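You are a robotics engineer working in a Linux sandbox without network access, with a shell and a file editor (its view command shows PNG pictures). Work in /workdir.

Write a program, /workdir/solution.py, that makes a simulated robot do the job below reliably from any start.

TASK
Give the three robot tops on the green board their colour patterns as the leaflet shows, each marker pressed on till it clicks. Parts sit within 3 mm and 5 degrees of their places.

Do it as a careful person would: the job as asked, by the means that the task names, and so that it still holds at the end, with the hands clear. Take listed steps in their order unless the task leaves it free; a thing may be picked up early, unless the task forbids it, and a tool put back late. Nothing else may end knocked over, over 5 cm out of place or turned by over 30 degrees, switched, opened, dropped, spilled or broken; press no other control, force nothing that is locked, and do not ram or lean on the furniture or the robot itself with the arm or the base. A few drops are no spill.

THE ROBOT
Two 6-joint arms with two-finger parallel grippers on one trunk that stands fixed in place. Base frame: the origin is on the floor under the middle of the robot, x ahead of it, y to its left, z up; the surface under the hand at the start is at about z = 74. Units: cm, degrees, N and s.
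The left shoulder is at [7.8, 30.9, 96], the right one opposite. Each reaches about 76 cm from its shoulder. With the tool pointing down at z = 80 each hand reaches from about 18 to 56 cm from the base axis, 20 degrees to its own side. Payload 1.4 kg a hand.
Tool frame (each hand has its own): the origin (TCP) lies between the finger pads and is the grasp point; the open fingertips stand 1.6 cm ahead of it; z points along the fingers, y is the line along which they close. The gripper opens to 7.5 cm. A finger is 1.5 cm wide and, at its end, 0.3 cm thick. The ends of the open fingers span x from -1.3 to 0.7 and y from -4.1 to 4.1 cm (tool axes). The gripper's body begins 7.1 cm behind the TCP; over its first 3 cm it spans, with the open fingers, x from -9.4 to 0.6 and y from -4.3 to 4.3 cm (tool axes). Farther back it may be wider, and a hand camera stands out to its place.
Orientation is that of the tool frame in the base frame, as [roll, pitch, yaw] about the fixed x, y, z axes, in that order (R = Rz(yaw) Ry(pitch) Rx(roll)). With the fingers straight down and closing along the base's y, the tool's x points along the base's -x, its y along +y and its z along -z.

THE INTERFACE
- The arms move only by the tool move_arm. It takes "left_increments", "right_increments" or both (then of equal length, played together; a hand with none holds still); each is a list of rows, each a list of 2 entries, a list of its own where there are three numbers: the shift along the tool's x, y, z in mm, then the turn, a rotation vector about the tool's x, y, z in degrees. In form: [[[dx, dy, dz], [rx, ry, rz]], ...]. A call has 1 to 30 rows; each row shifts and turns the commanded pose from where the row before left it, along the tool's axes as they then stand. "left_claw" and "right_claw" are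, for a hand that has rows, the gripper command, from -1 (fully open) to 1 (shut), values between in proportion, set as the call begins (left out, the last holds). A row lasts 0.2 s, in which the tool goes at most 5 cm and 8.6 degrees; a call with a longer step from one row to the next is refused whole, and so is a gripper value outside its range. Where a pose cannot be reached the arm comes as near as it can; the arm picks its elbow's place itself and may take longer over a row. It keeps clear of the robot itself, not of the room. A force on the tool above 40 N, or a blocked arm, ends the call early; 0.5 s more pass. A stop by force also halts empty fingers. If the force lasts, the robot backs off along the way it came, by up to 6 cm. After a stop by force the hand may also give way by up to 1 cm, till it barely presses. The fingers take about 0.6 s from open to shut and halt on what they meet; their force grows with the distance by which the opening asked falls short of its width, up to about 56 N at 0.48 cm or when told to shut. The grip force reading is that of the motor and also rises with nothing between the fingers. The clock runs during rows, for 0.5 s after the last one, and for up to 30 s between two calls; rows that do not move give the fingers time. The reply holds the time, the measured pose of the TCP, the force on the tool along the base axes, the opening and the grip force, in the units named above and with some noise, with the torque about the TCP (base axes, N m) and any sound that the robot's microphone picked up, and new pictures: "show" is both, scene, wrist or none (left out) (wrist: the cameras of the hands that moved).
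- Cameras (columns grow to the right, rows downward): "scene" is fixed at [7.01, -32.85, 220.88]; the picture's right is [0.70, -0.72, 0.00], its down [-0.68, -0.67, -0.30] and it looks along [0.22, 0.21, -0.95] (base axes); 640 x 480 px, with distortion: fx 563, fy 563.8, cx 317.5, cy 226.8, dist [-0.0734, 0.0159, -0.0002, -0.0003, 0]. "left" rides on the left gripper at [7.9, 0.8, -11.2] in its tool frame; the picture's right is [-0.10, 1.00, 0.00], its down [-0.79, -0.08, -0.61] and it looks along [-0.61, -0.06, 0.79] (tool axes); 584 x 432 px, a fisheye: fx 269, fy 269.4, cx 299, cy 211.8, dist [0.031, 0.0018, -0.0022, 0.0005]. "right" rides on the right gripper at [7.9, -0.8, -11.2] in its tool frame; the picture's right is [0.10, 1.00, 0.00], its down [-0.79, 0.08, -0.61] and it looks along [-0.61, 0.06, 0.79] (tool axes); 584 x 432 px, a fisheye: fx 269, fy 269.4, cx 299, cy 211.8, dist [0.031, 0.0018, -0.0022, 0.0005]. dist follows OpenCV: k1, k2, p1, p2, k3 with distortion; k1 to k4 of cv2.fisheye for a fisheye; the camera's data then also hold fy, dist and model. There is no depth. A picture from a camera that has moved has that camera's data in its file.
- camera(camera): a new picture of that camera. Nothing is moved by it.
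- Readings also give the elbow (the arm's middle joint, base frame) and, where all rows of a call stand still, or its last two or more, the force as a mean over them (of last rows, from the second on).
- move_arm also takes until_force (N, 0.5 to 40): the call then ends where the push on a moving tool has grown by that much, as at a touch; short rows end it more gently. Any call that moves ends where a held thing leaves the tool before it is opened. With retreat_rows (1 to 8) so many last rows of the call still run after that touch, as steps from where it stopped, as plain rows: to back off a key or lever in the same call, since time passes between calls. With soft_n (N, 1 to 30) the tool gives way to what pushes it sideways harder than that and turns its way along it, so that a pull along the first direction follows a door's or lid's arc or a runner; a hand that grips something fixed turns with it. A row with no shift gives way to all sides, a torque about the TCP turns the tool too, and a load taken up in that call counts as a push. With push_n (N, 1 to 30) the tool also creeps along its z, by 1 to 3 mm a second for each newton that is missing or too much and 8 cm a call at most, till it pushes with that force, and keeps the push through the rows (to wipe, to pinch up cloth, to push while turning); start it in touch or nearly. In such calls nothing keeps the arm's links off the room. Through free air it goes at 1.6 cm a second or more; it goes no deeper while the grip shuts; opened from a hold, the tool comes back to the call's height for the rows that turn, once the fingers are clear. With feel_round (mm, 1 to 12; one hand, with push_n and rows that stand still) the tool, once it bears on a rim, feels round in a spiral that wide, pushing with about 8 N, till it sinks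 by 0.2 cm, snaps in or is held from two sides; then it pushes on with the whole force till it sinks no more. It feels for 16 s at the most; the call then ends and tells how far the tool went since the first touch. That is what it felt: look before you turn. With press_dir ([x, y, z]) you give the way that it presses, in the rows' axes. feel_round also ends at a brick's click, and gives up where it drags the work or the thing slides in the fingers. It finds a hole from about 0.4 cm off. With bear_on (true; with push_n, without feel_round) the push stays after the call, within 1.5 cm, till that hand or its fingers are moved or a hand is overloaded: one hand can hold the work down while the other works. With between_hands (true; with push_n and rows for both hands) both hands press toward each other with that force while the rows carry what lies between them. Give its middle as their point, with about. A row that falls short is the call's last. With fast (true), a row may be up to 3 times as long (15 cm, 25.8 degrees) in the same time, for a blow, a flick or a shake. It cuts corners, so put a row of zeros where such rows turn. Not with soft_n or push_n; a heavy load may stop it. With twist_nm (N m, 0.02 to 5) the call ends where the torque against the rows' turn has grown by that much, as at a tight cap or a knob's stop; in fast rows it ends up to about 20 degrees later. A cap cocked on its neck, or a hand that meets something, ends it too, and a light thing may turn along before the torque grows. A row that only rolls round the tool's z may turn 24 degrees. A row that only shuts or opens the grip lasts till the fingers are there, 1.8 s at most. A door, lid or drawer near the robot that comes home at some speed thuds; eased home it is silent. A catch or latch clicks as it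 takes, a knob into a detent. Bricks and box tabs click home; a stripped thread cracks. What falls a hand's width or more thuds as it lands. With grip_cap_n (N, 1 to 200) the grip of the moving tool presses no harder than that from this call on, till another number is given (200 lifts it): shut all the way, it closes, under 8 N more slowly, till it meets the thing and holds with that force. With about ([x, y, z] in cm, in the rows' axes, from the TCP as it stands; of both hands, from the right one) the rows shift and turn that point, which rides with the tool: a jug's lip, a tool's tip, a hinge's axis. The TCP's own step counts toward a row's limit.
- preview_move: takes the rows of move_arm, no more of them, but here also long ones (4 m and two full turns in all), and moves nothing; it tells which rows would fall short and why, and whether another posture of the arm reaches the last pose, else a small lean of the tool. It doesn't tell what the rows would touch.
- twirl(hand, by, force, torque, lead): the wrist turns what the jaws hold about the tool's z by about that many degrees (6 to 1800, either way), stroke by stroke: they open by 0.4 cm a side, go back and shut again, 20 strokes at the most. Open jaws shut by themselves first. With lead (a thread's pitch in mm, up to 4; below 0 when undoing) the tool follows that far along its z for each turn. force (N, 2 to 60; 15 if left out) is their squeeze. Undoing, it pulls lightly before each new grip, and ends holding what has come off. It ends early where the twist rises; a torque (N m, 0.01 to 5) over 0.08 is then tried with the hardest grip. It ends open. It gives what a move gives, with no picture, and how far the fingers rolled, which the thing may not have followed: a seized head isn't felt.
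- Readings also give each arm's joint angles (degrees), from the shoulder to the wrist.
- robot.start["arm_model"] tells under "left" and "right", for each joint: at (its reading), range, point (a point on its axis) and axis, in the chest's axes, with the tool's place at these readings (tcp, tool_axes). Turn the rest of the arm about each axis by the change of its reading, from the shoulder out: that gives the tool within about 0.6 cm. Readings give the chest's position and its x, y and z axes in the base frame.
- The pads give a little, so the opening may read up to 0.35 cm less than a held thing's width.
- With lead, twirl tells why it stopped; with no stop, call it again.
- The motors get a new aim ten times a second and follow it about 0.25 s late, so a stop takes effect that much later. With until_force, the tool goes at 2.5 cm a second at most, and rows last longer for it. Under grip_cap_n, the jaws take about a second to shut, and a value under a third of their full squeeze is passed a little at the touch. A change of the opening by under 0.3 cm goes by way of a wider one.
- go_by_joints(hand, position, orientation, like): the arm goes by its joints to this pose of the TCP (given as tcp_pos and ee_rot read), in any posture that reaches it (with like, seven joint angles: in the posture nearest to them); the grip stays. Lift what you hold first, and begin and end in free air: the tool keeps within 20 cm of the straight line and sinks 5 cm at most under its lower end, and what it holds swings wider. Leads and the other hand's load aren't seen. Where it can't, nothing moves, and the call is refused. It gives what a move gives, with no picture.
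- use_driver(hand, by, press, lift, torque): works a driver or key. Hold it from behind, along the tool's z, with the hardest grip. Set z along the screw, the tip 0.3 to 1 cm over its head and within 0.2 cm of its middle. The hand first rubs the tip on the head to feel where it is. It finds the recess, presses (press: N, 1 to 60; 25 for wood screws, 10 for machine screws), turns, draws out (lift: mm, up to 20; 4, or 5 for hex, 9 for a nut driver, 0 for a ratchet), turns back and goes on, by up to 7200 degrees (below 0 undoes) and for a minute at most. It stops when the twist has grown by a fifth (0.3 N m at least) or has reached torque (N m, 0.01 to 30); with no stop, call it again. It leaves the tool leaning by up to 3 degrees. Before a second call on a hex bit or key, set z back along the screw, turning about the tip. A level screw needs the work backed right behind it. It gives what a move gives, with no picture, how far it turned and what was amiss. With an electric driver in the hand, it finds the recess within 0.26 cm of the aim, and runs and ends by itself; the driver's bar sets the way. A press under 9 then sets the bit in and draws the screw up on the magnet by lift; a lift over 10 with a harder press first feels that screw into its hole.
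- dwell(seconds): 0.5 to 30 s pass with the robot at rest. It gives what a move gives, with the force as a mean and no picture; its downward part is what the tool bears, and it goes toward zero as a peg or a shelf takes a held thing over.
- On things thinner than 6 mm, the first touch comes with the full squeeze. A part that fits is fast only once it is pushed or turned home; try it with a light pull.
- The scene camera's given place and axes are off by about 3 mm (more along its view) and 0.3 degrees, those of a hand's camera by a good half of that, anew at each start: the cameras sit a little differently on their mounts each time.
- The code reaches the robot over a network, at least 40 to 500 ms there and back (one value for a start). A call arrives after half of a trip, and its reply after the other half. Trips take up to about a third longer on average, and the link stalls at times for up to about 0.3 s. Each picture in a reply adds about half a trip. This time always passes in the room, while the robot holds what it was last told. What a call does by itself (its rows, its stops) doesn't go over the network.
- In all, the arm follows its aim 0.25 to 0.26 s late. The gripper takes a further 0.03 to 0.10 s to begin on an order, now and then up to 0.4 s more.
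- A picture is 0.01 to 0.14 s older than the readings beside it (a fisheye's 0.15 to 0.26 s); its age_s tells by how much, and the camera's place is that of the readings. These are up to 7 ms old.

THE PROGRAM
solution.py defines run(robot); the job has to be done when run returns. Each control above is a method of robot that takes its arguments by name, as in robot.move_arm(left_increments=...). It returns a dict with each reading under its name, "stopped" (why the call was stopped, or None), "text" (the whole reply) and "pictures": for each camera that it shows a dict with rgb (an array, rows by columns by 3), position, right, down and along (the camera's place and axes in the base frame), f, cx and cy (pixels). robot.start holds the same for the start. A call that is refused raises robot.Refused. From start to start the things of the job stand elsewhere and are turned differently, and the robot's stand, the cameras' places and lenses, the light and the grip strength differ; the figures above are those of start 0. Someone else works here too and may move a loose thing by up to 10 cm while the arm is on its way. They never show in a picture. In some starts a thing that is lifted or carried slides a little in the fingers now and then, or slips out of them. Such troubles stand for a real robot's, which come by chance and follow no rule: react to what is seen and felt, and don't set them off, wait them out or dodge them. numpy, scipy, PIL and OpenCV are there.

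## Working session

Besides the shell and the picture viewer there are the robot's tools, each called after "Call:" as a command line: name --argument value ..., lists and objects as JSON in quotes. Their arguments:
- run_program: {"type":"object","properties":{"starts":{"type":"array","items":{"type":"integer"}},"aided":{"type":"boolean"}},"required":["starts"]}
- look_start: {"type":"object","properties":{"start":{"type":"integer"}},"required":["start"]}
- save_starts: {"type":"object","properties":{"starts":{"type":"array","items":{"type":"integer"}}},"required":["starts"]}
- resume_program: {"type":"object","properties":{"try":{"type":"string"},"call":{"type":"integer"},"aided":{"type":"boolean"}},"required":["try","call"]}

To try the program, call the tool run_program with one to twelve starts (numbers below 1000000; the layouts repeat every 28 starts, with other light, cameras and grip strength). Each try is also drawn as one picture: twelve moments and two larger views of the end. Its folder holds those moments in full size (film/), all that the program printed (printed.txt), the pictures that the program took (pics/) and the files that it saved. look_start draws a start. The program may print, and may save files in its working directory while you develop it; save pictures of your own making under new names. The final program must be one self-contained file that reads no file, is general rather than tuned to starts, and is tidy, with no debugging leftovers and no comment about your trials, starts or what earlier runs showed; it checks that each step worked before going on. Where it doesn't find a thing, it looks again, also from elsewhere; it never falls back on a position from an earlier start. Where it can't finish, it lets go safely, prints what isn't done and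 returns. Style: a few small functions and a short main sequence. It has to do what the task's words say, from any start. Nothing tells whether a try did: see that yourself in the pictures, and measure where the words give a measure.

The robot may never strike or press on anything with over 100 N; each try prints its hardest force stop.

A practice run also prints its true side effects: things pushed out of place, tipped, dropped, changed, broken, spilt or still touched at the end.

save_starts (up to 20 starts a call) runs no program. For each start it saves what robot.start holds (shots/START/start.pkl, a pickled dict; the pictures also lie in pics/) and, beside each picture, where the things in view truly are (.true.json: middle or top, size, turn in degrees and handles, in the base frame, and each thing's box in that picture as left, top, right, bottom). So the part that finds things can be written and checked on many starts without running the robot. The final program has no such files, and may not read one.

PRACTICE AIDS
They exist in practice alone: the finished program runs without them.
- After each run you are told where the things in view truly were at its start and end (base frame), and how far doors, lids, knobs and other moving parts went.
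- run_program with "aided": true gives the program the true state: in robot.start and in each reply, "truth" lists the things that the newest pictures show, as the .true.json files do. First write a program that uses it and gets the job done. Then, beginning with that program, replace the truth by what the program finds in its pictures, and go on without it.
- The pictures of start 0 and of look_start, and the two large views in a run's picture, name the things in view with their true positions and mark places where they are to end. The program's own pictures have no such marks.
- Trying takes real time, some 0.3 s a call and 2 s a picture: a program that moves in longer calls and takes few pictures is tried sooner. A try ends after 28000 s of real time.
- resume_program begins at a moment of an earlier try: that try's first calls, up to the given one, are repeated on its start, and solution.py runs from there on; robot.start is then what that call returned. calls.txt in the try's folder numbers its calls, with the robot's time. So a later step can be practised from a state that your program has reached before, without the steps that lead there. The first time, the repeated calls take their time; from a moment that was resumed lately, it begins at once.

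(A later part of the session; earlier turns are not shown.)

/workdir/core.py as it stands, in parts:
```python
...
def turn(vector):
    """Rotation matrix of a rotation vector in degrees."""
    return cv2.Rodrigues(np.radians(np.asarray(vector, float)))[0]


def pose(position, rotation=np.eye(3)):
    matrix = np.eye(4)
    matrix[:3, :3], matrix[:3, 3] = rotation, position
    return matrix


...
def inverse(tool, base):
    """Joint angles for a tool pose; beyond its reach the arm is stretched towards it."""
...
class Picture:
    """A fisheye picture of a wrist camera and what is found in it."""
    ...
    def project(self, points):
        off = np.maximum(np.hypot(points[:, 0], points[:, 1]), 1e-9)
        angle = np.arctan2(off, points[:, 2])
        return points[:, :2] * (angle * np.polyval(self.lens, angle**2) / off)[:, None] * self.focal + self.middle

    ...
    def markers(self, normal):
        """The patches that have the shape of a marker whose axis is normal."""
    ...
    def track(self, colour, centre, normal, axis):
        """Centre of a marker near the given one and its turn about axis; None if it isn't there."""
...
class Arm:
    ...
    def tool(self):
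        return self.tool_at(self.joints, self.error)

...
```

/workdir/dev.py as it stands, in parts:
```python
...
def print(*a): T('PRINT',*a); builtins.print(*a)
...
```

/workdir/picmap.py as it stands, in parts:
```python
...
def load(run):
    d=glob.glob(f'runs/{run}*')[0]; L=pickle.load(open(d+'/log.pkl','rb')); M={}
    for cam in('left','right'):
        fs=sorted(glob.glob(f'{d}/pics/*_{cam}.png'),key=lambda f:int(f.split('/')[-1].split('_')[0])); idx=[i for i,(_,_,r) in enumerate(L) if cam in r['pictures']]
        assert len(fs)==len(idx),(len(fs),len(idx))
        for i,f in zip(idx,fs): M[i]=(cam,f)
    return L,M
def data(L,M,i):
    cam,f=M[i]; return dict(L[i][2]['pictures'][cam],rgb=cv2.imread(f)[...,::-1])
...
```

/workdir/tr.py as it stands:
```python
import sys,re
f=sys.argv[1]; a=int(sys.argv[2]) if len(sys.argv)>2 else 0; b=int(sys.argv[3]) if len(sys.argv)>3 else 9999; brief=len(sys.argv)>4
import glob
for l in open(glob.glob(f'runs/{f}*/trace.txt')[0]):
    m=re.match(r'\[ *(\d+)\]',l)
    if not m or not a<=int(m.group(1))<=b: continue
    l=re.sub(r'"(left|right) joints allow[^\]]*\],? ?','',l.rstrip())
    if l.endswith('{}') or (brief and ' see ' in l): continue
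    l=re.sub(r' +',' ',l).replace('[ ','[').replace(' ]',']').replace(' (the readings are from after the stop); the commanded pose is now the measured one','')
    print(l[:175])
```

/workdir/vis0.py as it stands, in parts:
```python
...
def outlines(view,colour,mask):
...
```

```bash
cd /workdir && python tr.py 014 123 215 | head -150
```

```text
[125] see l fix 12 shown 2 jump 0.18 w 5.38
[125] pick left green [77.22 25.63 74.41] tilt 55 t=332.1
[126] !! {'stopped': 'stopped in row 15 (left hand): the arm was blocked; the commanded pose is now the measured one'}
[126] PRINT Trying again: stopped in row 15 (left hand): the arm was blocked; the commanded pose is now the measured one.
[126] pick left green [77.22 25.63 74.41] tilt 55 t=337.4
[127] !! {'stopped': 'stopped in row 5 (left hand): the arm was blocked; the commanded pose is now the measured one'}
[127] PRINT Trying again: stopped in row 5 (left hand): the arm was blocked; the commanded pose is now the measured one.
[127] pick left green [77.22 25.63 74.41] tilt 55 t=340.3
[129] appr free z 77.41 miss [-2.17 -0.13 -2.06] F [-13.23, 0.26, 8.21]
[129] see l fix 1 shown 1 jump 0.57 w 5.78 m [77.69 25.62 74.32] e 0.37 off [-4.05 -0.04 1.09] F [-13.23, 0.26, 8.21] true [76.6, 25.7, 74.5] 0
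[130] SHORT ['row 1 (row 1: the arm is stretched; short by 1.0 cm and 2.0 degrees)']
[130] PRINT Trying again: the left arm fell short.
[130] pick left green [77.69 25.62 74.32] tilt 55 t=346.8
[132] appr free z 77.32 miss [-0.18 0.27 -1.78] F [-2.01, -0.07, 1.62]
[132] see l fix 1 shown 1 jump 0.56 w 5.78 m [77.43 25.65 74.44] e 0.28 off [-0.7 0.27 0.94] F [-2.01, -0.07, 1.62] true [76.6, 25.7, 74.5] 0
[133] appr free z 76.04 miss [-1.24 0.19 -3.35] F [0.84, -0.18, -0.65]
[134] SHORT ['row 2 (row 2: the arm is stretched; short by 3.4 cm and 2.0 degrees)']
[134] PRINT Trying again: the left arm fell short.
[134] pick left green [77.43 25.65 74.44] tilt 55 t=356.4
[136] appr free z 77.44 miss [0.27 0.09 1.38] F [1.82, -0.26, -0.54]
[136] see l fix 1 shown 1 jump 0.81 w 5.78 m [78.04 25.59 74.39] e 0.32 off [-2.18 0.3 4.25] F [1.82, -0.26, -0.54] true [76.6, 25.7, 74.5] 0
[137] appr free z 75.99 miss [0.52 -0.03 2.47] F [-2.09, -0.44, 1.84]
[138] appr free z 75.99 miss [-0.13 0.07 -0.01] F [-7.14, 0.37, 1.99]
[139] appr TOUCH z 73.59 miss [1.09 -0.03 2.37] F [1.18, -0.48, 6.56]
[139] ground 2.04
[139] PRINT Trying again: the fingers met something beside a green marker.
[139] pick left green [78.04 25.59 74.39] tilt 55 t=369.7
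[141] appr free z 77.39 miss [0.61 -0.02 1.5] F [-0.18, -0.21, 1.83]
[141] see l fix 1 shown 1 jump 0.47 w 5.78 m [78.23 25.57 74.36] e 0.31 off [-1.71 0.16 4.54] F [-0.18, -0.21, 1.83] true [76.6, 25.7, 74.5] 0
[142] appr free z 75.96 miss [-0.41 -0.01 -0.13] F [-10.0, 0.39, 4.67]
[143] appr free z 75.96 miss [0.38 -0.03 -0.33] F [-0.89, 0.04, 2.14]
[144] appr free z 75.96 miss [-0.37 0.05 -0.2] F [-8.97, 0.28, 4.16]
[145] appr free z 75.96 miss [0.33 0.03 0.02] F [-2.9, -0.26, 1.82]
[146] appr TOUCH z 73.56 miss [0.95 -0.04 2.81] F [-4.1, -0.04, 6.87]
[146] ground 2.48
[146] PRINT Trying again: the fingers met something beside a green marker.
[146] pick left green [78.23 25.57 74.36] tilt 55 t=388.9
[148] appr free z 77.36 miss [0.24 -0.1 0.58] F [-1.74, -0.22, 1.54]
[148] see l fix 1 shown 1 jump 0.31 w 5.78 m [78.32 25.56 74.36] e 0.32 off [-2.01 0.07 3.58] F [-1.74, -0.22, 1.54] true [76.6, 25.7, 74.5] 0
[149] appr free z 75.96 miss [0.11 0.03 0.43] F [-0.42, -0.22, 1.99]
[150] appr free z 75.96 miss [0.05 0.03 0.07] F [0.44, -0.46, 2.29]
[151] appr TOUCH z 73.56 miss [0.21 -0.02 2.28] F [-1.98, 0.08, 10.31]
[151] ground 1.95
[151] PRINT Trying again: the fingers met something beside a green marker.
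[151] pick left green [78.32 25.56 74.36] tilt 55 t=402.5
[153] appr free z 77.36 miss [-0.53 -0.01 -1.23] F [-3.93, -0.02, 1.76]
[153] see l fix 1 shown 1 jump 0.25 w 5.78 m [78.37 25.55 74.31] e 0.34 off [-2.74 0.17 1.95] F [-3.93, -0.02, 1.76] true [76.6, 25.7, 74.5] 0
[154] appr free z 75.91 miss [1.31 -0.01 3.86] F [-3.57, 0.33, 6.22]
[155] appr free z 75.91 miss [0.01 -0.06 -0.29] F [0.54, -0.38, 6.42]
[156] appr free z 75.91 miss [0.11 -0.01 -0.3] F [3.46, -0.66, 5.01]
[157] appr free z 75.91 miss [-0.39 0.09 -0.12] F [-3.2, -0.02, 6.96]
[158] appr TOUCH z 73.51 miss [0.1 0.08 2.19] F [-1.11, -0.19, 13.7]
[158] ground 1.87
[158] PRINT Trying again: the fingers met something beside a green marker.
[158] pick left green [78.37 25.55 74.31] tilt 55 t=421.6
[160] appr free z 77.31 miss [-0.18 -0.06 -0.88] F [0.23, -0.33, 2.15]
[160] see l fix 1 shown 1 jump 0.37 w 5.78 m [78.51 25.54 74.29] e 0.34 off [-2.67 0.12 2.15] F [0.23, -0.33, 2.15] true [76.6, 25.7, 74.5] 0
[161] appr free z 75.89 miss [-0.34 -0.01 -0.35] F [-1.07, -0.52, 5.0]
[162] appr free z 75.89 miss [-0.55 -0.06 -1.15] F [-4.08, -0.27, 6.21]
[163] appr free z 75.89 miss [0.95 -0.01 2.9] F [-3.33, -0.31, 6.2]
[164] appr free z 75.89 miss [0.05 0.07 -1.87] F [4.12, -0.71, 1.8]
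[165] appr TOUCH z 73.49 miss [1.03 0.13 2.95] F [-0.97, -0.11, 7.71]
[165] ground 2.63
[165] PRINT Trying again: the fingers met something beside a green marker.
[165] pick left green [78.51 25.54 74.29] tilt 55 t=441.5
[167] appr free z 77.29 miss [-0.56 0.05 -0.81] F [-4.05, 0.07, 2.82]
[167] see l fix 1 shown 1 jump 0.31 w 5.78 m [78.6 25.53 74.29] e 0.35 off [-3.09 0.22 2.22] F [-4.05, 0.07, 2.82] true [76.6, 25.7, 74.5] 0
[168] appr free z 75.89 miss [1.46 -0.11 5.9] F [-2.21, -0.02, 11.45]
[169] appr free z 75.89 miss [0.07 0.02 0.02] F [1.71, -0.22, 11.78]
[170] appr TOUCH z 73.49 miss [0.24 0. 2.24] F [-4.1, -0.55, 18.09]
[170] ground 1.94
[170] PRINT Trying again: the fingers met something beside a green marker.
[170] pick left green [78.6 25.53 74.29] tilt 55 t=455.1
[172] appr free z 77.29 miss [-0.83 0.19 -2.03] F [-6.11, 0.25, 8.61]
[172] see l fix 1 shown 1 jump 0.04 w 5.78 m [78.53 25.54 74.27] e 0.35 off [-2.99 0.35 1.03] F [-6.11, 0.25, 8.61] true [76.6, 25.7, 74.5] 0
[173] appr free z 75.87 miss [0.49 -0.16 -0.19] F [0.45, -0.5, 6.88]
[174] appr free z 75.87 miss [0.55 0.02 -0.08] F [-1.06, -0.15, 5.27]
[175] appr free z 75.87 miss [0.22 0.16 -0.17] F [-8.54, 0.94, 5.04]
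[176] appr TOUCH z 73.47 miss [0.02 0.15 1.87] F [-9.25, 0.79, 12.18]
[176] ground 1.54
[176] PRINT Trying again: the fingers met something beside a green marker.
[176] pick left green [78.53 25.54 74.27] tilt 55 t=471.6
[178] appr free z 77.27 miss [-1.05 -0.19 -1.91] F [-8.49, 0.16, 3.68]
[178] see l fix 1 shown 1 jump 0.09 w 5.78 m [78.5 25.55 74.27] e 0.35 off [-3.25 -0.08 1.13] F [-8.49, 0.16, 3.68] true [76.6, 25.7, 74.5] 0
[179] appr free z 75.87 miss [-0.34 -0.07 -0.97] F [3.34, -0.86, 2.3]
[180] SHORT ['row 2 (row 2: the arm is stretched; short by 2.2 cm and 2.0 degrees)']
[180] PRINT Trying again: the left arm fell short.
[180] pick left green [78.5 25.55 74.27] tilt 55 t=481.0
[182] appr free z 77.27 miss [-0.91 0.12 -1.3] F [-2.97, -0.31, 5.67]
[182] see l fix 1 shown 1 jump 0.15 w 5.78 m [78.5 25.55 74.31] e 0.35 off [-3.16 0.29 1.6] F [-2.97, -0.31, 5.67] true [76.6, 25.7, 74.5] 0
[183] SHORT ['row 2 (row 2: the arm is stretched; short by 1.3 cm and 1.0 degrees)']
[183] PRINT Trying again: the left arm fell short.
[183] pick left green [78.5 25.55 74.31] tilt 55 t=487.2
[185] appr free z 77.31 miss [-1.38 -0.13 -1.68] F [-2.56, -0.63, 6.86]
[185] see l fix 1 shown 1 jump 0.36 w 5.78 m [78.66 25.54 74.28] e 0.38 off [-4.02 0.05 1.4] F [-2.56, -0.63, 6.86] true [76.6, 25.7, 74.5] 0
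[186] SHORT ['row 2 (row 2: the arm is stretched; short by 2.2 cm and 2.0 degrees)']
[186] PRINT Trying again: the left arm fell short.
[186] pick left green [78.66 25.54 74.28] tilt 55 t=493.4
[188] appr free z 77.28 miss [-0.53 0.19 -1.71] F [-1.54, -0.61, 1.48]
[188] see l fix 1 shown 1 jump 0.20 w 5.78 m [78.7 25.55 74.28] e 0.35 off [-3.05 0.35 1.3] F [-1.54, -0.61, 1.48] true [76.6, 25.7, 74.5] 0
[189] appr free z 75.88 miss [-0.69 0.08 -0.78] F [0.03, -0.63, 4.89]
[190] SHORT ['row 2 (row 2: the arm is stretched; short by 1.8 cm and 2.0 degrees)']
[190] PRINT Trying again: the left arm fell short.
[190] pick left green [78.7 25.55 74.28] tilt 55 t=502.7
[192] appr free z 77.28 miss [-1.19 0.01 -1.41] F [-2.21, -0.58, 7.37]
[192] see l fix 1 shown 1 jump 0.11 w 5.78 m [78.67 25.55 74.28] e 0.36 off [-3.58 0.17 1.63] F [-2.21, -0.58, 7.37] true [76.6, 25.7, 74.5] 0
[193] SHORT ['row 1 (row 1: the arm is stretched; short by 0.8 cm and 2.0 degrees)']
[193] PRINT Trying again: the left arm fell short.
[193] pick left green [78.67 25.55 74.28] tilt 55 t=508.8
[195] appr free z 77.28 miss [-0.29 0.27 -1.64] F [2.75, -0.58, 2.17]
[195] see l fix 1 shown 1 jump 0.18 w 5.78 m [78.69 25.54 74.3] e 0.34 off [-2.77 0.48 1.32] F [2.75, -0.58, 2.17] true [76.6, 25.7, 74.5] 0
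[196] appr free z 75.90 miss [0.26 0.1 2.36] F [-4.03, -0.74, 8.52]
[197] appr free z 75.90 miss [-0.37 0.1 -1.69] F [0.45, -0.34, 3.51]
[198] appr free z 75.90 miss [-0.37 -0.12 0.76] F [-4.47, -0.39, 8.41]
[199] SHORT ['row 6 (row 6: the arm is stretched; short by 0.6 cm and 1.0 degrees)']
[199] PRINT Trying again: the left arm fell short.
[199] pick left green [78.69 25.54 74.3] tilt 55 t=524.3
[201] appr free z 77.30 miss [-0.32 0.19 -1.47] F [-3.76, 0.01, 2.01]
[201] see l fix 1 shown 1 jump 0.28 w 5.78 m [78.78 25.54 74.29] e 0.35 off [-3. 0.36 1.54] F [-3.76, 0.01, 2.01] true [76.6, 25.7, 74.5] 0
[202] appr free z 75.89 miss [0.82 0.03 2.34] F [-3.53, -0.08, 6.27]
[203] appr free z 75.89 miss [0.32 0.07 -0.7] F [1.73, -0.55, 5.45]
[204] appr free z 75.89 miss [0.18 0.03 -0.43] F [-7.44, 0.45, 3.23]
[205] appr free z 75.89 miss [-0.73 0.05 -0.48] F [-5.71, 0.04, 6.58]
[206] appr TOUCH z 73.49 miss [1.04 -0.15 4.55] F [-4.17, 0.18, 12.36]
[206] ground 4.25
[206] PRINT Trying again: the fingers met something beside a green marker.
[206] pick left green [78.78 25.54 74.29] tilt 55 t=543.5
[208] appr free z 77.29 miss [-0.77 0.02 -2.62] F [0.17, -0.04, 0.73]
[208] see l fix 1 shown 1 jump 0.49 w 5.78 m [78.45 25.52 74.34] e 0.33 off [-2.35 0.26 0.31] F [0.17, -0.04, 0.73] true [76.6, 25.7, 74.5] 0
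[209] SHORT ['row 2 (row 2: the arm is stretched; short by 1.7 cm and 2.0 degrees)']
[209] PRINT Trying again: the left arm fell short.
[209] pick left green [78.45 25.52 74.34] tilt 55 t=550.4
[211] appr free z 77.34 miss [0.01 -0.06 1.47] F [0.07, -0.26, 2.0]
[211] see l fix 1 shown 1 jump 0.26 w 5.78 m [78.51 25.53 74.35] e 0.33 off [-2.37 0.07 4.46] F [0.07, -0.26, 2.0] true [76.6, 25.7, 74.5] 0
[212] appr free z 75.95 miss [-0.36 0.05 -0.44] F [-0.62, -0.8, 5.62]
[213] appr free z 75.95 miss [0.56 -0.14 2.87] F [-3.02, -0.21, 9.72]
[214] appr free z 75.95 miss [0.83 0.04 -0.3] F [4.68, -0.67, 2.5]
[215] appr free z 75.95 miss [-1.06 0.02 -0.64] F [-12.49, 0.55, 7.16]
```

```bash
cd /workdir && cat picmap.py; cat > an33.py <<'E'
import pickle,sys,glob,numpy as np
from core import *
np.set_printoptions(precision=1,suppress=True,linewidth=200)
L=pickle.load(open(glob.glob(f'runs/{sys.argv[1]}*/log.pkl')[0],'rb'))
for i in range(int(sys.argv[2]),int(sys.argv[3])+1):
    n,k,r=L[i]
    for name,side in (('left',1),('right',-1)):
        if name+'_increments' not in k: continue
        P=pose(r[name+'_tcp_pos'],Rotation.from_euler('xyz',r[name+'_ee_rot'],degrees=True).as_matrix())
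        print(i,len(k[name+'_increments']),'tcp',P[:3,3],'J',np.array(r[name+'_joint angles'])[[0,1,3,4,5,6]],'mine',inverse(P,np.array([6,30*side,96.])),r['stopped'] or '', r[name+'_wrist_force'])
E
python an33.py 014 104 140
```

```text
import pickle,glob,json,numpy as np,cv2,sys
def load(run):
    d=glob.glob(f'runs/{run}*')[0]; L=pickle.load(open(d+'/log.pkl','rb')); M={}
    for cam in('left','right'):
        fs=sorted(glob.glob(f'{d}/pics/*_{cam}.png'),key=lambda f:int(f.split('/')[-1].split('_')[0])); idx=[i for i,(_,_,r) in enumerate(L) if cam in r['pictures']]
        assert len(fs)==len(idx),(len(fs),len(idx))
        for i,f in zip(idx,fs): M[i]=(cam,f)
    return L,M
def data(L,M,i):
    cam,f=M[i]; return dict(L[i][2]['pictures'][cam],rgb=cv2.imread(f)[...,::-1])
if __name__=='__main__':
    from sheet import sheet
    L,M=load(sys.argv[1]); I=[int(a) for a in sys.argv[4:]]
    sheet([M[i][1] for i in I],'tmp/s.png',int(sys.argv[2]),float(sys.argv[3]),[f'{i}{M[i][0][0]}' for i in I])
104 7 tcp [49.6  6.7 81.4] J [28.3 63.8 44.1 64.9 90.7  0.9] mine [-28.3  63.7  44.4  64.7  90.7  -1. ]  [-0.4, 0.1, -1.7]
105 12 tcp [64.  28.3 81.6] J [ 1.8 76.  20.9 60.1 91.   1.9] mine [-1.8 75.9 21.1 60.  91.  -1.9]  [3.0, 0.3, -0.4]
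106 10 tcp [63.9 27.9 79.3] J [ 2.2 75.1 27.8 54.6 90.8  1.6] mine [-2.1 75.  28.1 54.4 90.8 -1.6]  [-1.0, 0.3, 1.1]
107 9 tcp [63.8 28.  76.4] J [ 2.2 78.4 27.4 52.7 91.   1.5] mine [-2.2 78.3 27.6 52.5 91.1 -1.5]  [-4.3, 0.0, 1.7]
108 9 tcp [64.  28.  76.1] J [ 2.1 81.9 21.1 55.5 91.   1.7] mine [-2.1 82.  20.9 55.6 91.  -1.7]  [2.0, 0.1, 0.5]
109 10 tcp [64.1 28.1 77.3] J [ 2.1 79.  24.3 54.6 91.1  1.5] mine [-2.1 78.6 25.1 54.1 91.1 -1.5]  [-2.1, -0.4, 1.7]
110 10 tcp [63.7 28.  76.1] J [ 2.1 80.2 24.5 54.4 91.   1.6] mine [-2.1 80.2 24.4 54.5 91.  -1.5]  [-8.8, 0.2, 1.3]
111 9 tcp [65.1 27.9 75.8] J [ 2.1 82.6 20.8 52.7 90.8  1.8] mine [-2.2 83.1 19.9 53.2 90.8 -1.8]  [3.6, 0.5, 5.9]
112 10 tcp [63.8 28.2 81.7] J [ -0.4  67.9  37.4  50.8  75.5 -26.7] mine [ 0.4 67.9 37.4 50.8 75.6 26.7]  [-5.0, 0.4, 0.8]
113 10 tcp [63.2 28.1 78.6] J [ -0.4  69.4  41.   47.5  75.2 -27.1] mine [ 0.4 69.5 40.8 47.6 75.3 27.1]  [-9.8, -0.5, 0.5]
114 9 tcp [63.4 28.2 76.8] J [ -0.3  72.3  39.4  46.5  75.7 -27.5] mine [ 0.3 72.1 39.7 46.4 75.8 27.4]  [-10.4, -1.0, 1.8]
115 9 tcp [63.8 28.2 75. ] J [ -0.5  73.4  41.6  42.1  75.3 -27.5] mine [ 0.5 73.3 41.7 42.  75.2 27.5]  [-7.5, 0.0, 3.2]
116 10 tcp [63.5 28.1 75.4] J [ -0.3  73.1  41.   43.8  75.5 -27.3] mine [ 0.3 73.  41.2 43.6 75.5 27.3]  [-10.2, -1.6, 1.5]
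117 6 tcp [63.5 28.1 75.4] J [ -0.4  73.1  41.   43.6  75.4 -27.2] mine [ 0.3 73.1 41.1 43.6 75.4 27.2]  [-8.3, 0.4, 1.1]
118 16 tcp [55.   9.5 82.5] J [23.5 50.3 69.3 34.6 95.3 10.3] mine [-23.5  50.3  69.2  34.7  95.2 -10.3]  [-6.3, 3.7, -0.4]
119 10 tcp [55.   9.9 79.8] J [23.2 52.4 71.5 30.8 95.9 10.7] mine [-23.3  52.4  71.5  30.8  95.9 -10.7]  [-6.2, 2.7, 0.9]
120 9 tcp [55.3  9.8 78.8] J [23.3 54.1 71.  29.5 96.  10.6] mine [-23.3  54.1  70.9  29.5  96.  -10.6]  [-6.8, 2.1, 1.3]
121 9 tcp [55.3  9.9 77.7] J [23.3 54.9 72.  27.7 96.  10.6] mine [-23.2  54.9  72.   27.6  96.  -10.6]  [-7.2, 2.9, 1.5]
122 4 tcp [55.2  9.8 77.3] J [23.2 55.3 72.  27.4 95.8 10.7] mine [-23.2  55.3  72.2  27.3  95.8 -10.7]  [-7.6, 2.5, 5.4]
123 2 tcp [55.2  9.8 77.4] J [23.2 55.2 72.1 27.3 95.6 10.7] mine [-23.2  55.2  72.2  27.3  95.7 -10.8]  [-2.8, 1.5, 2.9]
124 3 tcp [55.2  9.8 77.4] J [23.1 55.2 72.1 27.3 95.5 10.7] mine [-23.1  55.2  72.2  27.2  95.5 -10.7]  [-1.0, 1.5, 1.1]
125 7 tcp [55.2  9.9 81.2] J [23.  51.9 69.1 33.9 95.4 10.7] mine [-23.   51.8  69.2  33.9  95.5 -10.7]  [-1.9, 0.6, -2.2]
126 15 tcp [74.6 25.7 76.8] J [ 3.7 87.3 19.5 24.5 91.1  1.8] mine [-3.7 87.3 19.4 24.5 91.1 -1.9] stopped in row 15 (left hand): the arm was blocked; the commanded pose is now the measured one [5.2, 0.6, -4.0]
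127 5 tcp [77.8 25.2 88.2] J [ 4.  80.1 16.6 22.3 91.2  1.7] mine [-4.  79.8 17.1 22.  91.3 -1.7] stopped in row 5 (left hand): the arm was blocked; the commanded pose is now the measured one [-0.6, 0.7, 1.8]
128 5 tcp [74.  25.4 77.1] J [ 4.1 83.1 26.8 22.3 91.1  1.6] mine [-4.1 83.  26.9 22.3 91.1 -1.6]  [-5.6, 1.2, 0.7]
129 10 tcp [73.3 25.3 75.6] J [ 4.3 82.8 30.  20.8 91.5  1.7] mine [-4.3 82.8 30.  20.8 91.4 -1.6]  [-13.3, 0.8, 7.8]
130 9 tcp [73.7 25.2 74.2] J [ 4.4 90.  18.4 25.4 91.8  1.2] mine [-4.4 89.9 18.5 25.4 91.8 -1.3]  [-4.0, 0.4, 1.3]
131 7 tcp [75.6 25.4 79.4] J [ 4.1 87.1 15.9 25.2 91.8  1.1] mine [-4.1 86.6 17.  24.7 91.7 -1.1]  [-3.1, -0.4, 1.4]
132 10 tcp [75.3 25.7 75.6] J [ 4.1 91.5 14.8 23.1 92.5  1. ] mine [-4.1 90.4 17.  21.9 92.4 -1. ]  [-0.7, 0.0, -0.5]
133 9 tcp [74.2 25.6 73.1] J [ 4.1 92.5 16.7 23.  92.2  1.3] mine [-4.1 92.4 17.  22.9 92.2 -1.3]  [2.7, -0.8, -2.4]
134 10 tcp [75.3 25.5 77. ] J [ 4.4 88.5 17.6 23.2 92.8  0.8] mine [-4.4 88.3 18.1 22.8 92.8 -0.7]  [-0.2, 0.0, -3.0]
135 4 tcp [76.  25.5 82.7] J [ 4.1 83.9 15.9 26.6 92.   1.2] mine [-4.1 83.4 17.  26.1 92.  -1.2]  [-1.5, -0.5, 1.3]
136 10 tcp [75.7 25.5 78.8] J [ 4.2 86.  19.8 22.  92.5  1.3] mine [-4.2 85.5 20.8 21.4 92.5 -1.3]  [4.2, -0.7, -0.4]
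137 9 tcp [76.  25.4 78.7] J [ 4.2 85.5 21.9 19.1 92.2  1.3] mine [-4.2 85.3 22.3 18.8 92.2 -1.3]  [-1.8, -0.3, 1.6]
138 9 tcp [75.4 25.5 76.3] J [ 4.1 85.6 26.2 16.2 91.9  1.4] mine [-4.1 85.8 25.8 16.5 91.8 -1.4]  [-7.4, -0.2, 2.6]
139 9 tcp [76.5 25.4 76.2] J [ 4.1 89.6 20.1 15.4 91.9  1.5] mine [-4.1 89.5 20.1 15.4 91.9 -1.5]  [1.3, -1.1, 6.7]
140 6 tcp [75.2 25.5 78.4] J [ 4.  83.1 26.1 19.4 91.6  1.4] mine [-4.  83.2 25.7 19.7 91.6 -1.3]  [-6.1, 0.2, 0.2]
```

```bash
cd /workdir && python picmap.py 014 2 1.0 113 129 148 153 && ls runs/014_start2/film
```

```text
00_0s.png
01_39s.png
02_77s.png
03_113s.png
04_166s.png
05_238s.png
06_378s.png
07_522s.png
08_684s.png
09_802s.png
10_944s.png
11_1073s.png
```

View /workdir/tmp/s.png

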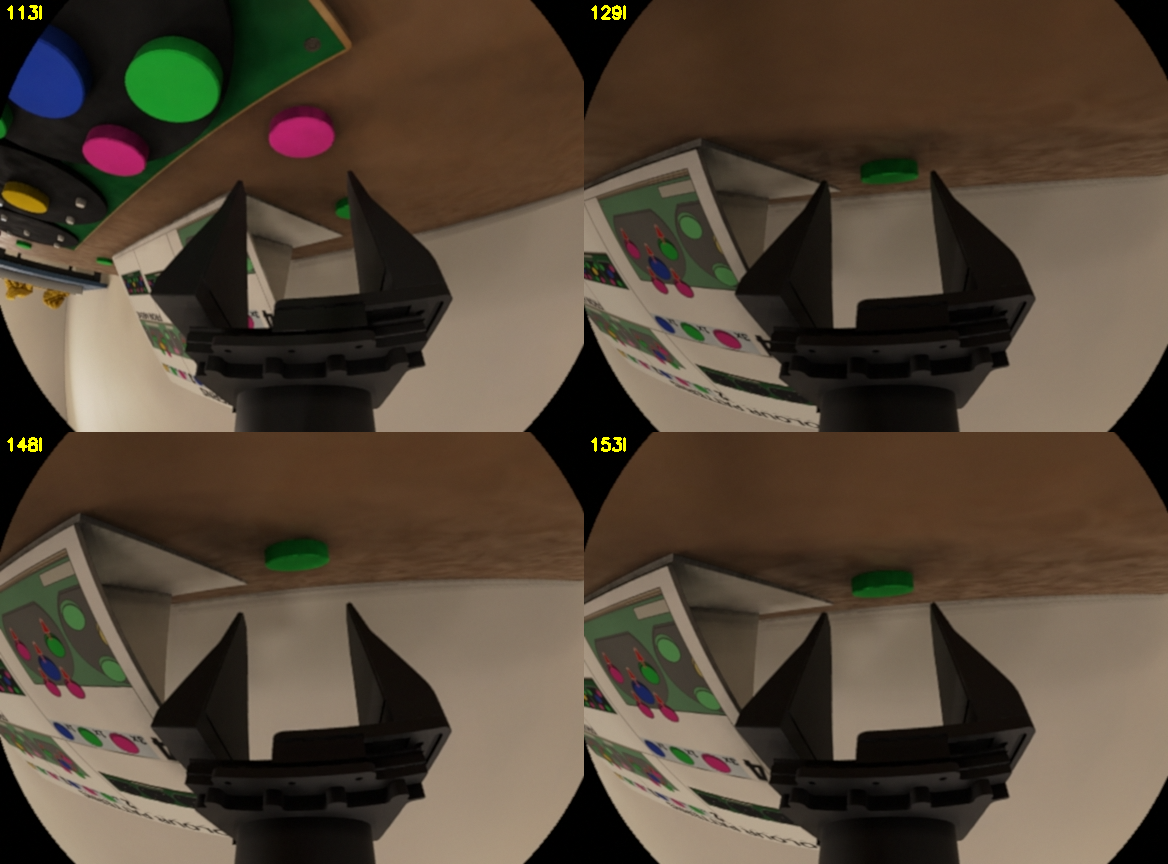

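View /workdir/runs/014_start2/film.png

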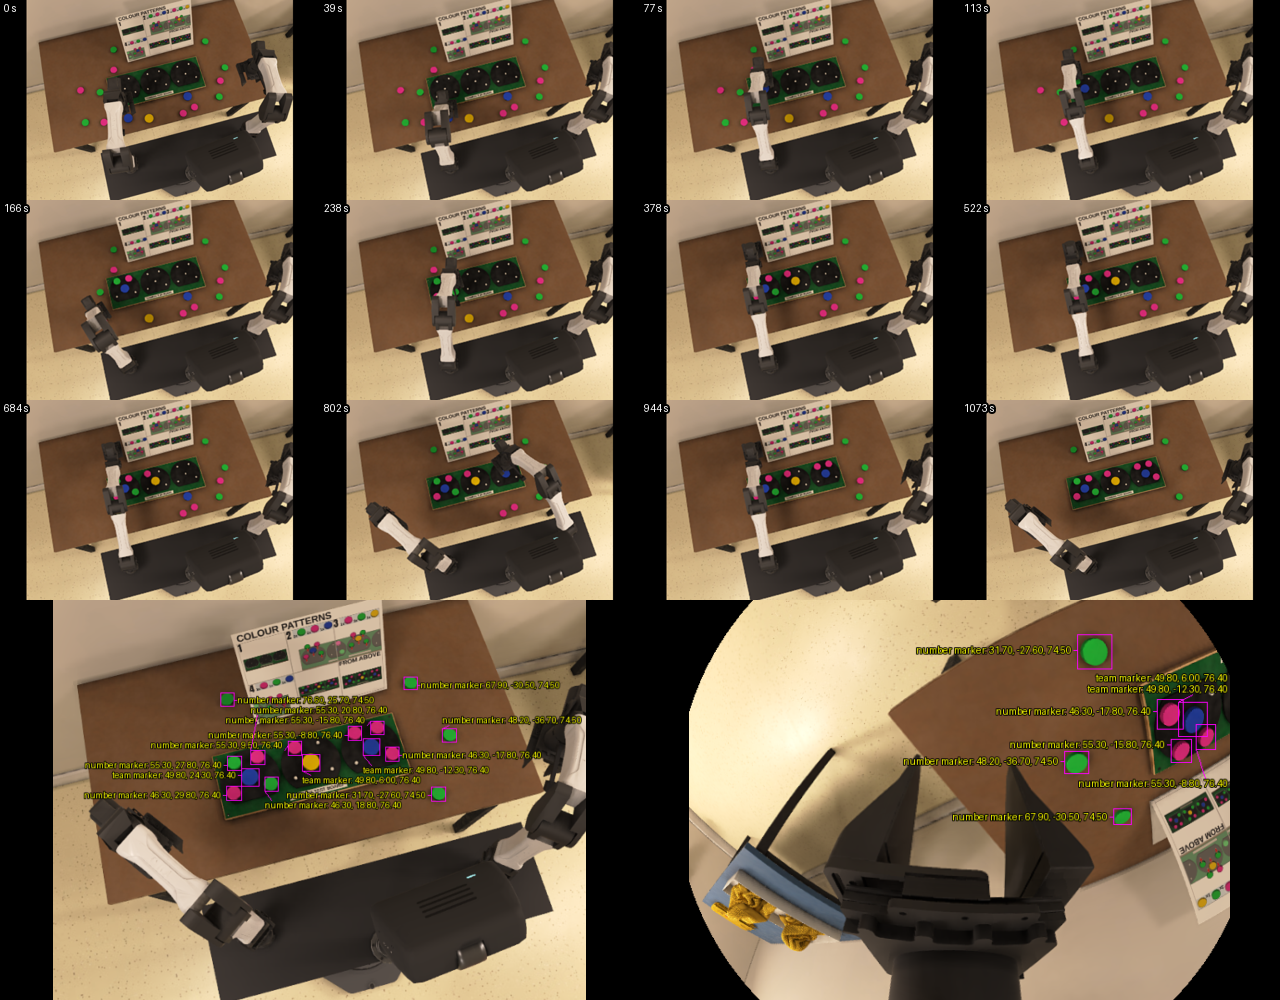

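```bash
cd /workdir && cat > an34.py <<'E'
import numpy as np,picmap
from core import *
np.set_printoptions(precision=2,suppress=True,linewidth=200)
L,M=picmap.load('014')
M0=np.array([76.6,25.7,74.5])
for i in [129,132,136,141,148,153,160,167,172,178,211]:
    r=L[i][2]; P=Picture(picmap.data(L,M,i))
    R=pose(r['left_tcp_pos'],Rotation.from_euler('xyz',r['left_ee_rot'],degrees=True).as_matrix())
    mount=np.linalg.inv(R)@P.pose
    n=turn([0,0,0])@P.pose[2,:3]
    best=None
    for d in (-4,0,4,8):
        nn=(turn([0,-d,0])@P.pose[:3,:3])[2]
        s=[s for s in P.markers(nn) if s.kind=='green' and s.distance<25]
        if not s: continue
        s=min(s,key=lambda s:s.distance); ax=P.pose[1,:3]
        f=P.track('green',s.ray*s.distance,nn,ax)
        if f is None: continue
        tot=d+f[1]
        Rc=turn([0,-tot,0])@P.pose[:3,:3]
        cam=pose(M0-Rc@f[0]*0.99,Rc); tool=cam@np.linalg.inv(mount)
        print(i,d,'dtilt %.1f'%tot,'readtilt %.1f'%np.degrees(np.arctan2(-R[2,0],-R[2,2])),'true tcp',tool[:3,3],'d',tool[:3,3]-R[:3,3],'cam',cam[:3,3],'Fz',r['left_mean force'][2],'J',r['left_joint angles'][1:5])
E
python an34.py
```

```text
129 0 dtilt 4.0 readtilt 46.4 true tcp [71.89 25.55 76.89] d [-1.41  0.27  1.28] cam [58.17 26.84 77.87] Fz 8.21 J [82.8, 0.0, 30.0, 20.8]
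129 4 dtilt 4.0 readtilt 46.4 true tcp [71.89 25.55 76.89] d [-1.41  0.27  1.28] cam [58.17 26.84 77.87] Fz 8.21 J [82.8, 0.0, 30.0, 20.8]
129 8 dtilt 4.0 readtilt 46.4 true tcp [71.89 25.55 76.89] d [-1.41  0.27  1.28] cam [58.17 26.84 77.87] Fz 8.21 J [82.8, 0.0, 30.0, 20.8]
132 -4 dtilt 3.4 readtilt 50.8 true tcp [74.91 25.94 76.75] d [-0.37  0.27  1.12] cam [61.15 27.08 76.87] Fz 1.62 J [91.5, 0.0, 14.8, 23.1]
132 0 dtilt 3.4 readtilt 50.8 true tcp [74.91 25.94 76.75] d [-0.37  0.27  1.12] cam [61.15 27.08 76.87] Fz 1.62 J [91.5, 0.0, 14.8, 23.1]
132 4 dtilt 3.4 readtilt 50.8 true tcp [74.91 25.94 76.75] d [-0.37  0.27  1.12] cam [61.15 27.08 76.87] Fz 1.62 J [91.5, 0.0, 14.8, 23.1]
132 8 dtilt 8.9 readtilt 50.8 true tcp [74.97 25.95 76.72] d [-0.31  0.28  1.09] cam [61.26 27.09 75.51] Fz 1.62 J [91.5, 0.0, 14.8, 23.1]
136 0 dtilt 3.3 readtilt 52.4 true tcp [73.4  25.98 80.04] d [-2.31  0.47  1.19] cam [59.65 27.09 79.79] Fz -0.54 J [86.0, 0.0, 19.8, 22.0]
136 4 dtilt 3.3 readtilt 52.4 true tcp [73.4  25.98 80.04] d [-2.31  0.47  1.19] cam [59.65 27.09 79.79] Fz -0.54 J [86.0, 0.0, 19.8, 22.0]
136 8 dtilt 3.3 readtilt 52.4 true tcp [73.4  25.98 80.04] d [-2.31  0.47  1.19] cam [59.65 27.09 79.79] Fz -0.54 J [86.0, 0.0, 19.8, 22.0]
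141 0 dtilt 3.6 readtilt 53.6 true tcp [73.94 25.85 80.23] d [-2.11  0.46  1.37] cam [60.18 27.02 79.62] Fz 1.83 J [85.3, 0.0, 21.9, 19.3]
141 4 dtilt 3.6 readtilt 53.6 true tcp [73.94 25.85 80.23] d [-2.11  0.46  1.37] cam [60.18 27.02 79.62] Fz 1.83 J [85.3, 0.0, 21.9, 19.3]
141 8 dtilt 3.6 readtilt 53.6 true tcp [73.94 25.85 80.23] d [-2.11  0.46  1.37] cam [60.18 27.02 79.62] Fz 1.83 J [85.3, 0.0, 21.9, 19.3]
148 0 dtilt 3.7 readtilt 52.4 true tcp [73.67 25.77 79.32] d [-2.01  0.45  1.35] cam [59.93 27.04 78.95] Fz 1.54 J [85.8, 0.0, 22.2, 19.7]
148 4 dtilt 3.7 readtilt 52.4 true tcp [73.67 25.77 79.32] d [-2.01  0.45  1.35] cam [59.93 27.04 78.95] Fz 1.54 J [85.8, 0.0, 22.2, 19.7]
148 8 dtilt 3.7 readtilt 52.4 true tcp [73.67 25.77 79.32] d [-2.01  0.45  1.35] cam [59.93 27.04 78.95] Fz 1.54 J [85.8, 0.0, 22.2, 19.7]
153 0 dtilt 4.2 readtilt 50.5 true tcp [73.09 25.82 77.69] d [-1.83  0.41  1.46] cam [59.35 27.07 77.65] Fz 1.76 J [85.4, 0.0, 25.7, 18.4]
153 4 dtilt 4.2 readtilt 50.5 true tcp [73.09 25.82 77.69] d [-1.83  0.41  1.46] cam [59.35 27.07 77.65] Fz 1.76 J [85.4, 0.0, 25.7, 18.4]
153 8 dtilt 4.2 readtilt 50.5 true tcp [73.09 25.82 77.69] d [-1.83  0.41  1.46] cam [59.35 27.07 77.65] Fz 1.76 J [85.4, 0.0, 25.7, 18.4]
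160 0 dtilt 4.2 readtilt 51.0 true tcp [73.16 25.77 77.85] d [-2.11  0.42  1.34] cam [59.4  27.06 77.7 ] Fz 2.15 J [87.8, 0.0, 20.3, 20.9]
160 4 dtilt 4.2 readtilt 51.0 true tcp [73.16 25.77 77.85] d [-2.11  0.42  1.34] cam [59.4  27.06 77.7 ] Fz 2.15 J [87.8, 0.0, 20.3, 20.9]
160 8 dtilt 4.2 readtilt 51.0 true tcp [73.16 25.77 77.85] d [-2.11  0.42  1.34] cam [59.4  27.06 77.7 ] Fz 2.15 J [87.8, 0.0, 20.3, 20.9]
167 0 dtilt 4.3 readtilt 50.2 true tcp [72.78 25.86 77.93] d [-2.11  0.4   1.33] cam [59.02 27.14 77.94] Fz 2.82 J [85.4, 0.0, 24.7, 19.7]
167 4 dtilt 4.3 readtilt 50.2 true tcp [72.78 25.86 77.93] d [-2.11  0.4   1.33] cam [59.02 27.14 77.94] Fz 2.82 J [85.4, 0.0, 24.7, 19.7]
167 8 dtilt 4.3 readtilt 50.2 true tcp [72.78 25.86 77.93] d [-2.11  0.4   1.33] cam [59.02 27.14 77.94] Fz 2.82 J [85.4, 0.0, 24.7, 19.7]
172 0 dtilt 4.1 readtilt 49.5 true tcp [72.86 25.99 76.79] d [-1.76  0.4   1.39] cam [59.13 27.25 77.05] Fz 8.61 J [86.5, 0.0, 24.6, 19.4]
172 4 dtilt 4.1 readtilt 49.5 true tcp [72.86 25.99 76.79] d [-1.76  0.4   1.39] cam [59.13 27.25 77.05] Fz 8.61 J [86.5, 0.0, 24.6, 19.4]
178 -4 dtilt 4.4 readtilt 49.6 true tcp [72.82 25.6  76.86] d [-1.59  0.36  1.36] cam [59.07 26.94 76.95] Fz 3.68 J [84.1, 0.0, 29.5, 16.8]
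178 0 dtilt 4.4 readtilt 49.6 true tcp [72.82 25.6  76.86] d [-1.59  0.36  1.36] cam [59.07 26.94 76.95] Fz 3.68 J [84.1, 0.0, 29.5, 16.8]
178 4 dtilt 4.4 readtilt 49.6 true tcp [72.82 25.6  76.86] d [-1.59  0.36  1.36] cam [59.07 26.94 76.95] Fz 3.68 J [84.1, 0.0, 29.5, 16.8]
178 8 dtilt 4.4 readtilt 49.6 true tcp [72.82 25.6  76.86] d [-1.59  0.36  1.36] cam [59.07 26.94 76.95] Fz 3.68 J [84.1, 0.0, 29.5, 16.8]
211 0 dtilt 4.0 readtilt 51.7 true tcp [73.35 25.72 80.18] d [-2.1   0.41  1.32] cam [59.59 26.99 79.91] Fz 2.0 J [85.0, 0.0, 21.3, 22.1]
211 4 dtilt 4.0 readtilt 51.7 true tcp [73.35 25.72 80.18] d [-2.1   0.41  1.32] cam [59.59 26.99 79.91] Fz 2.0 J [85.0, 0.0, 21.3, 22.1]
211 8 dtilt 4.0 readtilt 51.7 true tcp [73.35 25.72 80.18] d [-2.1   0.41  1.32] cam [59.59 26.99 79.91] Fz 2.0 J [85.0, 0.0, 21.3, 22.1]
```

```bash
cd /workdir && cat > an35.py <<'E'
import numpy as np,picmap,cv2
from core import *
L,M=picmap.load('014'); ims=[]
for i in [129,132,136,148,153,172]:
    d=picmap.data(L,M,i); P=Picture(d)
    s=min([s for s in P.markers((turn([0,-4,0])@P.pose[:3,:3])[2]) if s.kind=='green'],key=lambda s:s.distance)
    u,v=P.project(s.ray[None])[0].astype(int); print(i,s.distance,u,v,d['age_s'],L[i][2]['left_tcp_pos'],[t['centre'] for t in L[i][2]['truth'] if t.get('centre',[0])[0]>70])
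    im=cv2.resize(np.ascontiguousarray(d['rgb'][v-25:v+25,u-45:u+45,::-1]),None,fx=5,fy=5,interpolation=cv2.INTER_NEAREST); im=np.clip(im*1.8,0,255).astype(np.uint8)
    for rays in P.outlines['green']:
        for p in P.project(rays): cv2.circle(im,(int((p[0]-u+45.5)*5),int((p[1]-v+25.5)*5)),1,(0,0,255),-1)
    ims.append(im)
cv2.imwrite('tmp/s.png',np.vstack([np.hstack(ims[:3]),np.hstack(ims[3:])]))
E
python an35.py
```

```text
129 18.96331935223887 304 171 0.249 [73.3, 25.28, 75.61] [[76.6, 25.7, 74.5], [76.6, -1.6, 87.3]]
132 15.58753690073936 293 163 0.236 [75.28, 25.67, 75.63] [[76.6, 25.7, 74.5], [76.6, -1.6, 87.3]]
136 17.80492119464826 290 115 0.244 [75.71, 25.51, 78.85] [[76.6, 25.7, 74.5], [76.6, -1.6, 87.3]]
148 17.407121109528646 296 123 0.25 [75.68, 25.32, 77.97] [[76.6, 25.7, 74.5], [76.6, -1.6, 87.3]]
153 17.815543069398494 298 152 0.253 [74.92, 25.41, 76.23] [[76.6, 25.7, 74.5], [76.6, -1.6, 87.3]]
172 17.918046920030047 296 167 0.23 [74.62, 25.59, 75.4] [[76.6, 25.7, 74.5], [76.6, -1.6, 87.3]]
```

View /workdir/tmp/s.png

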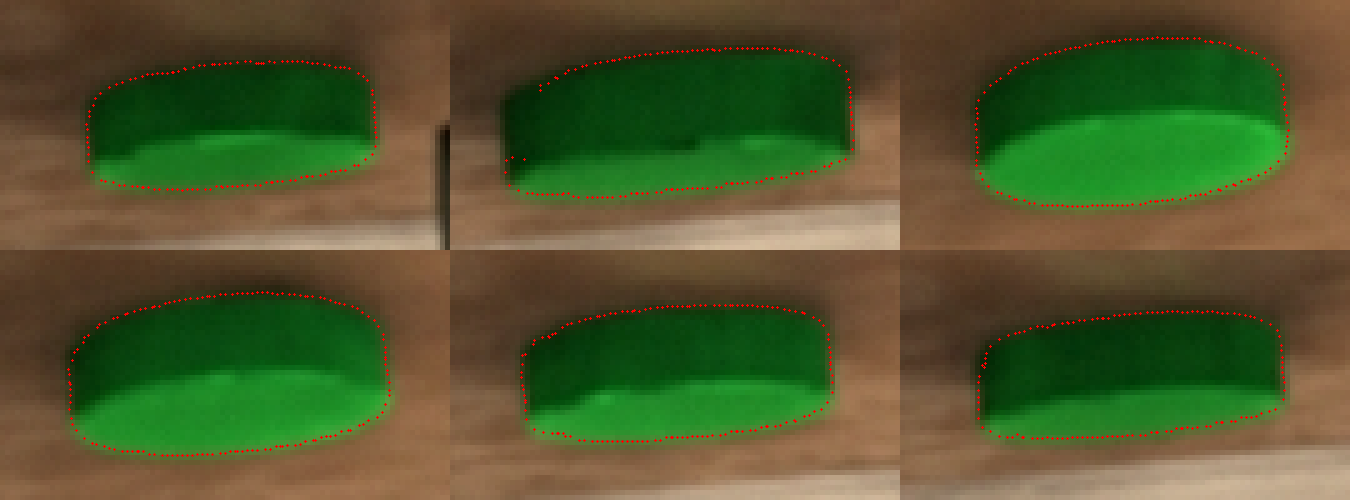

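```bash
cd /workdir && python picmap.py 014 2 1.0 132 172 136 178; python - <<'E'
import picmap
L,M=picmap.load('014')
for i in (131,132,133,171,172):
    print(i,L[i][2]['text'][:900].replace('\n',' | '));print()
E
```

```text
131 time_s: 349.4 | left_tcp_pos: [75.59, 25.42, 79.37] | left_ee_rot: [179.6, 51.8, 177.6] | left_wrist_force: [-3.1, -0.4, 1.4] | left_ft_torque: [-0.04, -0.08, 0.03] | left_gripper_width: 5.78 | left_finger_force: 0.1 | left_joint angles: [4.1, 87.1, 0.0, 15.9, 25.2, 91.8, 1.1] | left_elbow: [34.41, 28.01, 97.42] | right_tcp_pos: [26.52, -45.1, 99.0] | right_ee_rot: [-179.8, -3.2, 141.0] | right_wrist_force: [0.9, 0.3, -0.9] | right_ft_torque: [0.01, 0.06, 0.0] | right_gripper_width: 0.52 | right_finger_force: 0.0 | right_joint angles: [-36.7, 8.6, 0.0, 93.6, 80.9, 90.1, 2.3] | right_elbow: [10.69, -33.45, 121.99] | left joints allow a turn about the tool's z of: [40.0, -120.0] | chest position: [-0.01, -0.02, 96.0] | chest axes: [[1.0, 0.0, 0.0], [0.0, 1.0, 0.0], [0.0, 0.0, 1.0]] | stops so far: 2

132 time_s: 352.2 | left_tcp_pos: [75.28, 25.67, 75.63] | left_ee_rot: [178.8, 50.8, 177.5] | left_wrist_force: [-0.7, 0.0, -0.5] | left_mean force: [-2.01, -0.07, 1.62] | left_ft_torque: [0.08, 0.09, 0.02] | left_gripper_width: 5.78 | left_finger_force: 0.1 | left_joint angles: [4.1, 91.5, 0.0, 14.8, 23.1, 92.5, 1.0] | left_elbow: [34.31, 27.57, 95.48] | right_tcp_pos: [26.52, -45.1, 99.0] | right_ee_rot: [-179.8, -3.2, 141.0] | right_wrist_force: [1.0, -0.7, -0.1] | right_mean force: [0.05, 0.0, -0.29] | right_ft_torque: [0.02, 0.02, 0.05] | right_gripper_width: 0.52 | right_finger_force: 0.0 | right_joint angles: [-36.7, 8.6, 0.0, 93.6, 80.9, 90.1, 2.3] | right_elbow: [10.69, -33.45, 121.99] | left joints allow a turn about the tool's z of: [40.0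, -110.0] | chest position: [-0.01, -0.02, 96.0] | chest axes: [[1.0, 0.0, 0.0], [0.0, 1.0, 0.0], [0.0, 0.0, 1.0]] | stops so far: 2

133 time_s: 355.2 | left_tcp_pos: [74.18, 25.64, 73.07] | left_ee_rot: [179.2, 47.8, 177.8] | left_wrist_force: [2.7, -0.8, -2.4] | left_mean force: [0.84, -0.18, -0.65] | left_ft_torque: [0.1, 0.04, 0.02] | left_gripper_width: 5.78 | left_finger_force: 0.1 | left_joint angles: [4.1, 92.5, 0.0, 16.7, 23.0, 92.2, 1.3] | left_elbow: [34.22, 27.93, 95.08] | right_tcp_pos: [26.52, -45.1, 99.0] | right_ee_rot: [-179.8, -3.2, 141.0] | right_wrist_force: [-0.8, 0.7, 0.7] | right_mean force: [0.04, -0.03, -0.17] | right_ft_torque: [0.02, 0.0, 0.01] | right_gripper_width: 0.52 | right_finger_force: 0.1 | right_joint angles: [-36.7, 8.6, 0.0, 93.6, 80.9, 90.1, 2.3] | right_elbow: [10.69, -33.45, 121.99] | left joints allow a turn about the tool's z of: [120.0, -30.0] | chest position: [-0.01, -0.02, 96.0] | chest axes: [[1.0, 0.0, 0.0], [0.0, 1.0, 0.0], [0.0, 0.0, 1.0]] | stops so far: 2

171 time_s: 457.5 | left_tcp_pos: [74.8, 25.38, 76.31] | left_ee_rot: [-178.9, 51.1, 178.7] | left_wrist_force: [-10.1, 0.2, 2.4] | left_ft_torque: [-0.01, -0.05, 0.06] | left_gripper_width: 5.78 | left_finger_force: 0.0 | left_joint angles: [4.0, 83.0, 0.0, 30.9, 15.1, 91.0, 1.7] | left_elbow: [34.25, 28.08, 99.04] | right_tcp_pos: [26.52, -45.1, 99.01] | right_ee_rot: [-179.8, -3.2, 141.0] | right_wrist_force: [-0.7, -0.4, 0.1] | right_ft_torque: [0.0, -0.03, -0.03] | right_gripper_width: 0.52 | right_finger_force: 0.1 | right_joint angles: [-36.7, 8.6, 0.0, 93.6, 80.9, 90.1, 2.3] | right_elbow: [10.69, -33.45, 121.99] | left joints allow a turn about the tool's z of: [120.0, -120.0] | chest position: [-0.01, -0.02, 96.0] | chest axes: [[1.0, 0.0, 0.0], [0.0, 1.0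, 0.0], [0.0, 0.0, 1.0]] | stops so far: 2

172 time_s: 460.3 | left_tcp_pos: [74.62, 25.59, 75.4] | left_ee_rot: [180.0, 49.5, 178.0] | left_wrist_force: [-3.8, 0.0, 8.1] | left_mean force: [-6.11, 0.25, 8.61] | left_ft_torque: [0.13, 1.4, 0.03] | left_gripper_width: 5.78 | left_finger_force: 0.1 | left_joint angles: [3.9, 86.5, 0.0, 24.6, 19.4, 91.5, 1.3] | left_elbow: [34.18, 27.57, 97.44] | right_tcp_pos: [26.52, -45.1, 99.01] | right_ee_rot: [-179.8, -3.2, 141.0] | right_wrist_force: [0.4, -0.5, 0.1] | right_mean force: [0.19, -0.19, 0.14] | right_ft_torque: [0.01, -0.02, 0.01] | right_gripper_width: 0.52 | right_finger_force: 0.1 | right_joint angles: [-36.7, 8.6, 0.0, 93.6, 80.9, 90.1, 2.3] | right_elbow: [10.69, -33.45, 121.99] | left joints allow a turn about the tool's z of: [120.0, -110.0] | chest position: [-0.03, -0.03, 96.0] | chest axes: [[1.0, 0.0, 0.0002], [0.0, 1.0, 0.0001], [-0.0002, -0.0001, 1.0]] | stops so far: 2
```

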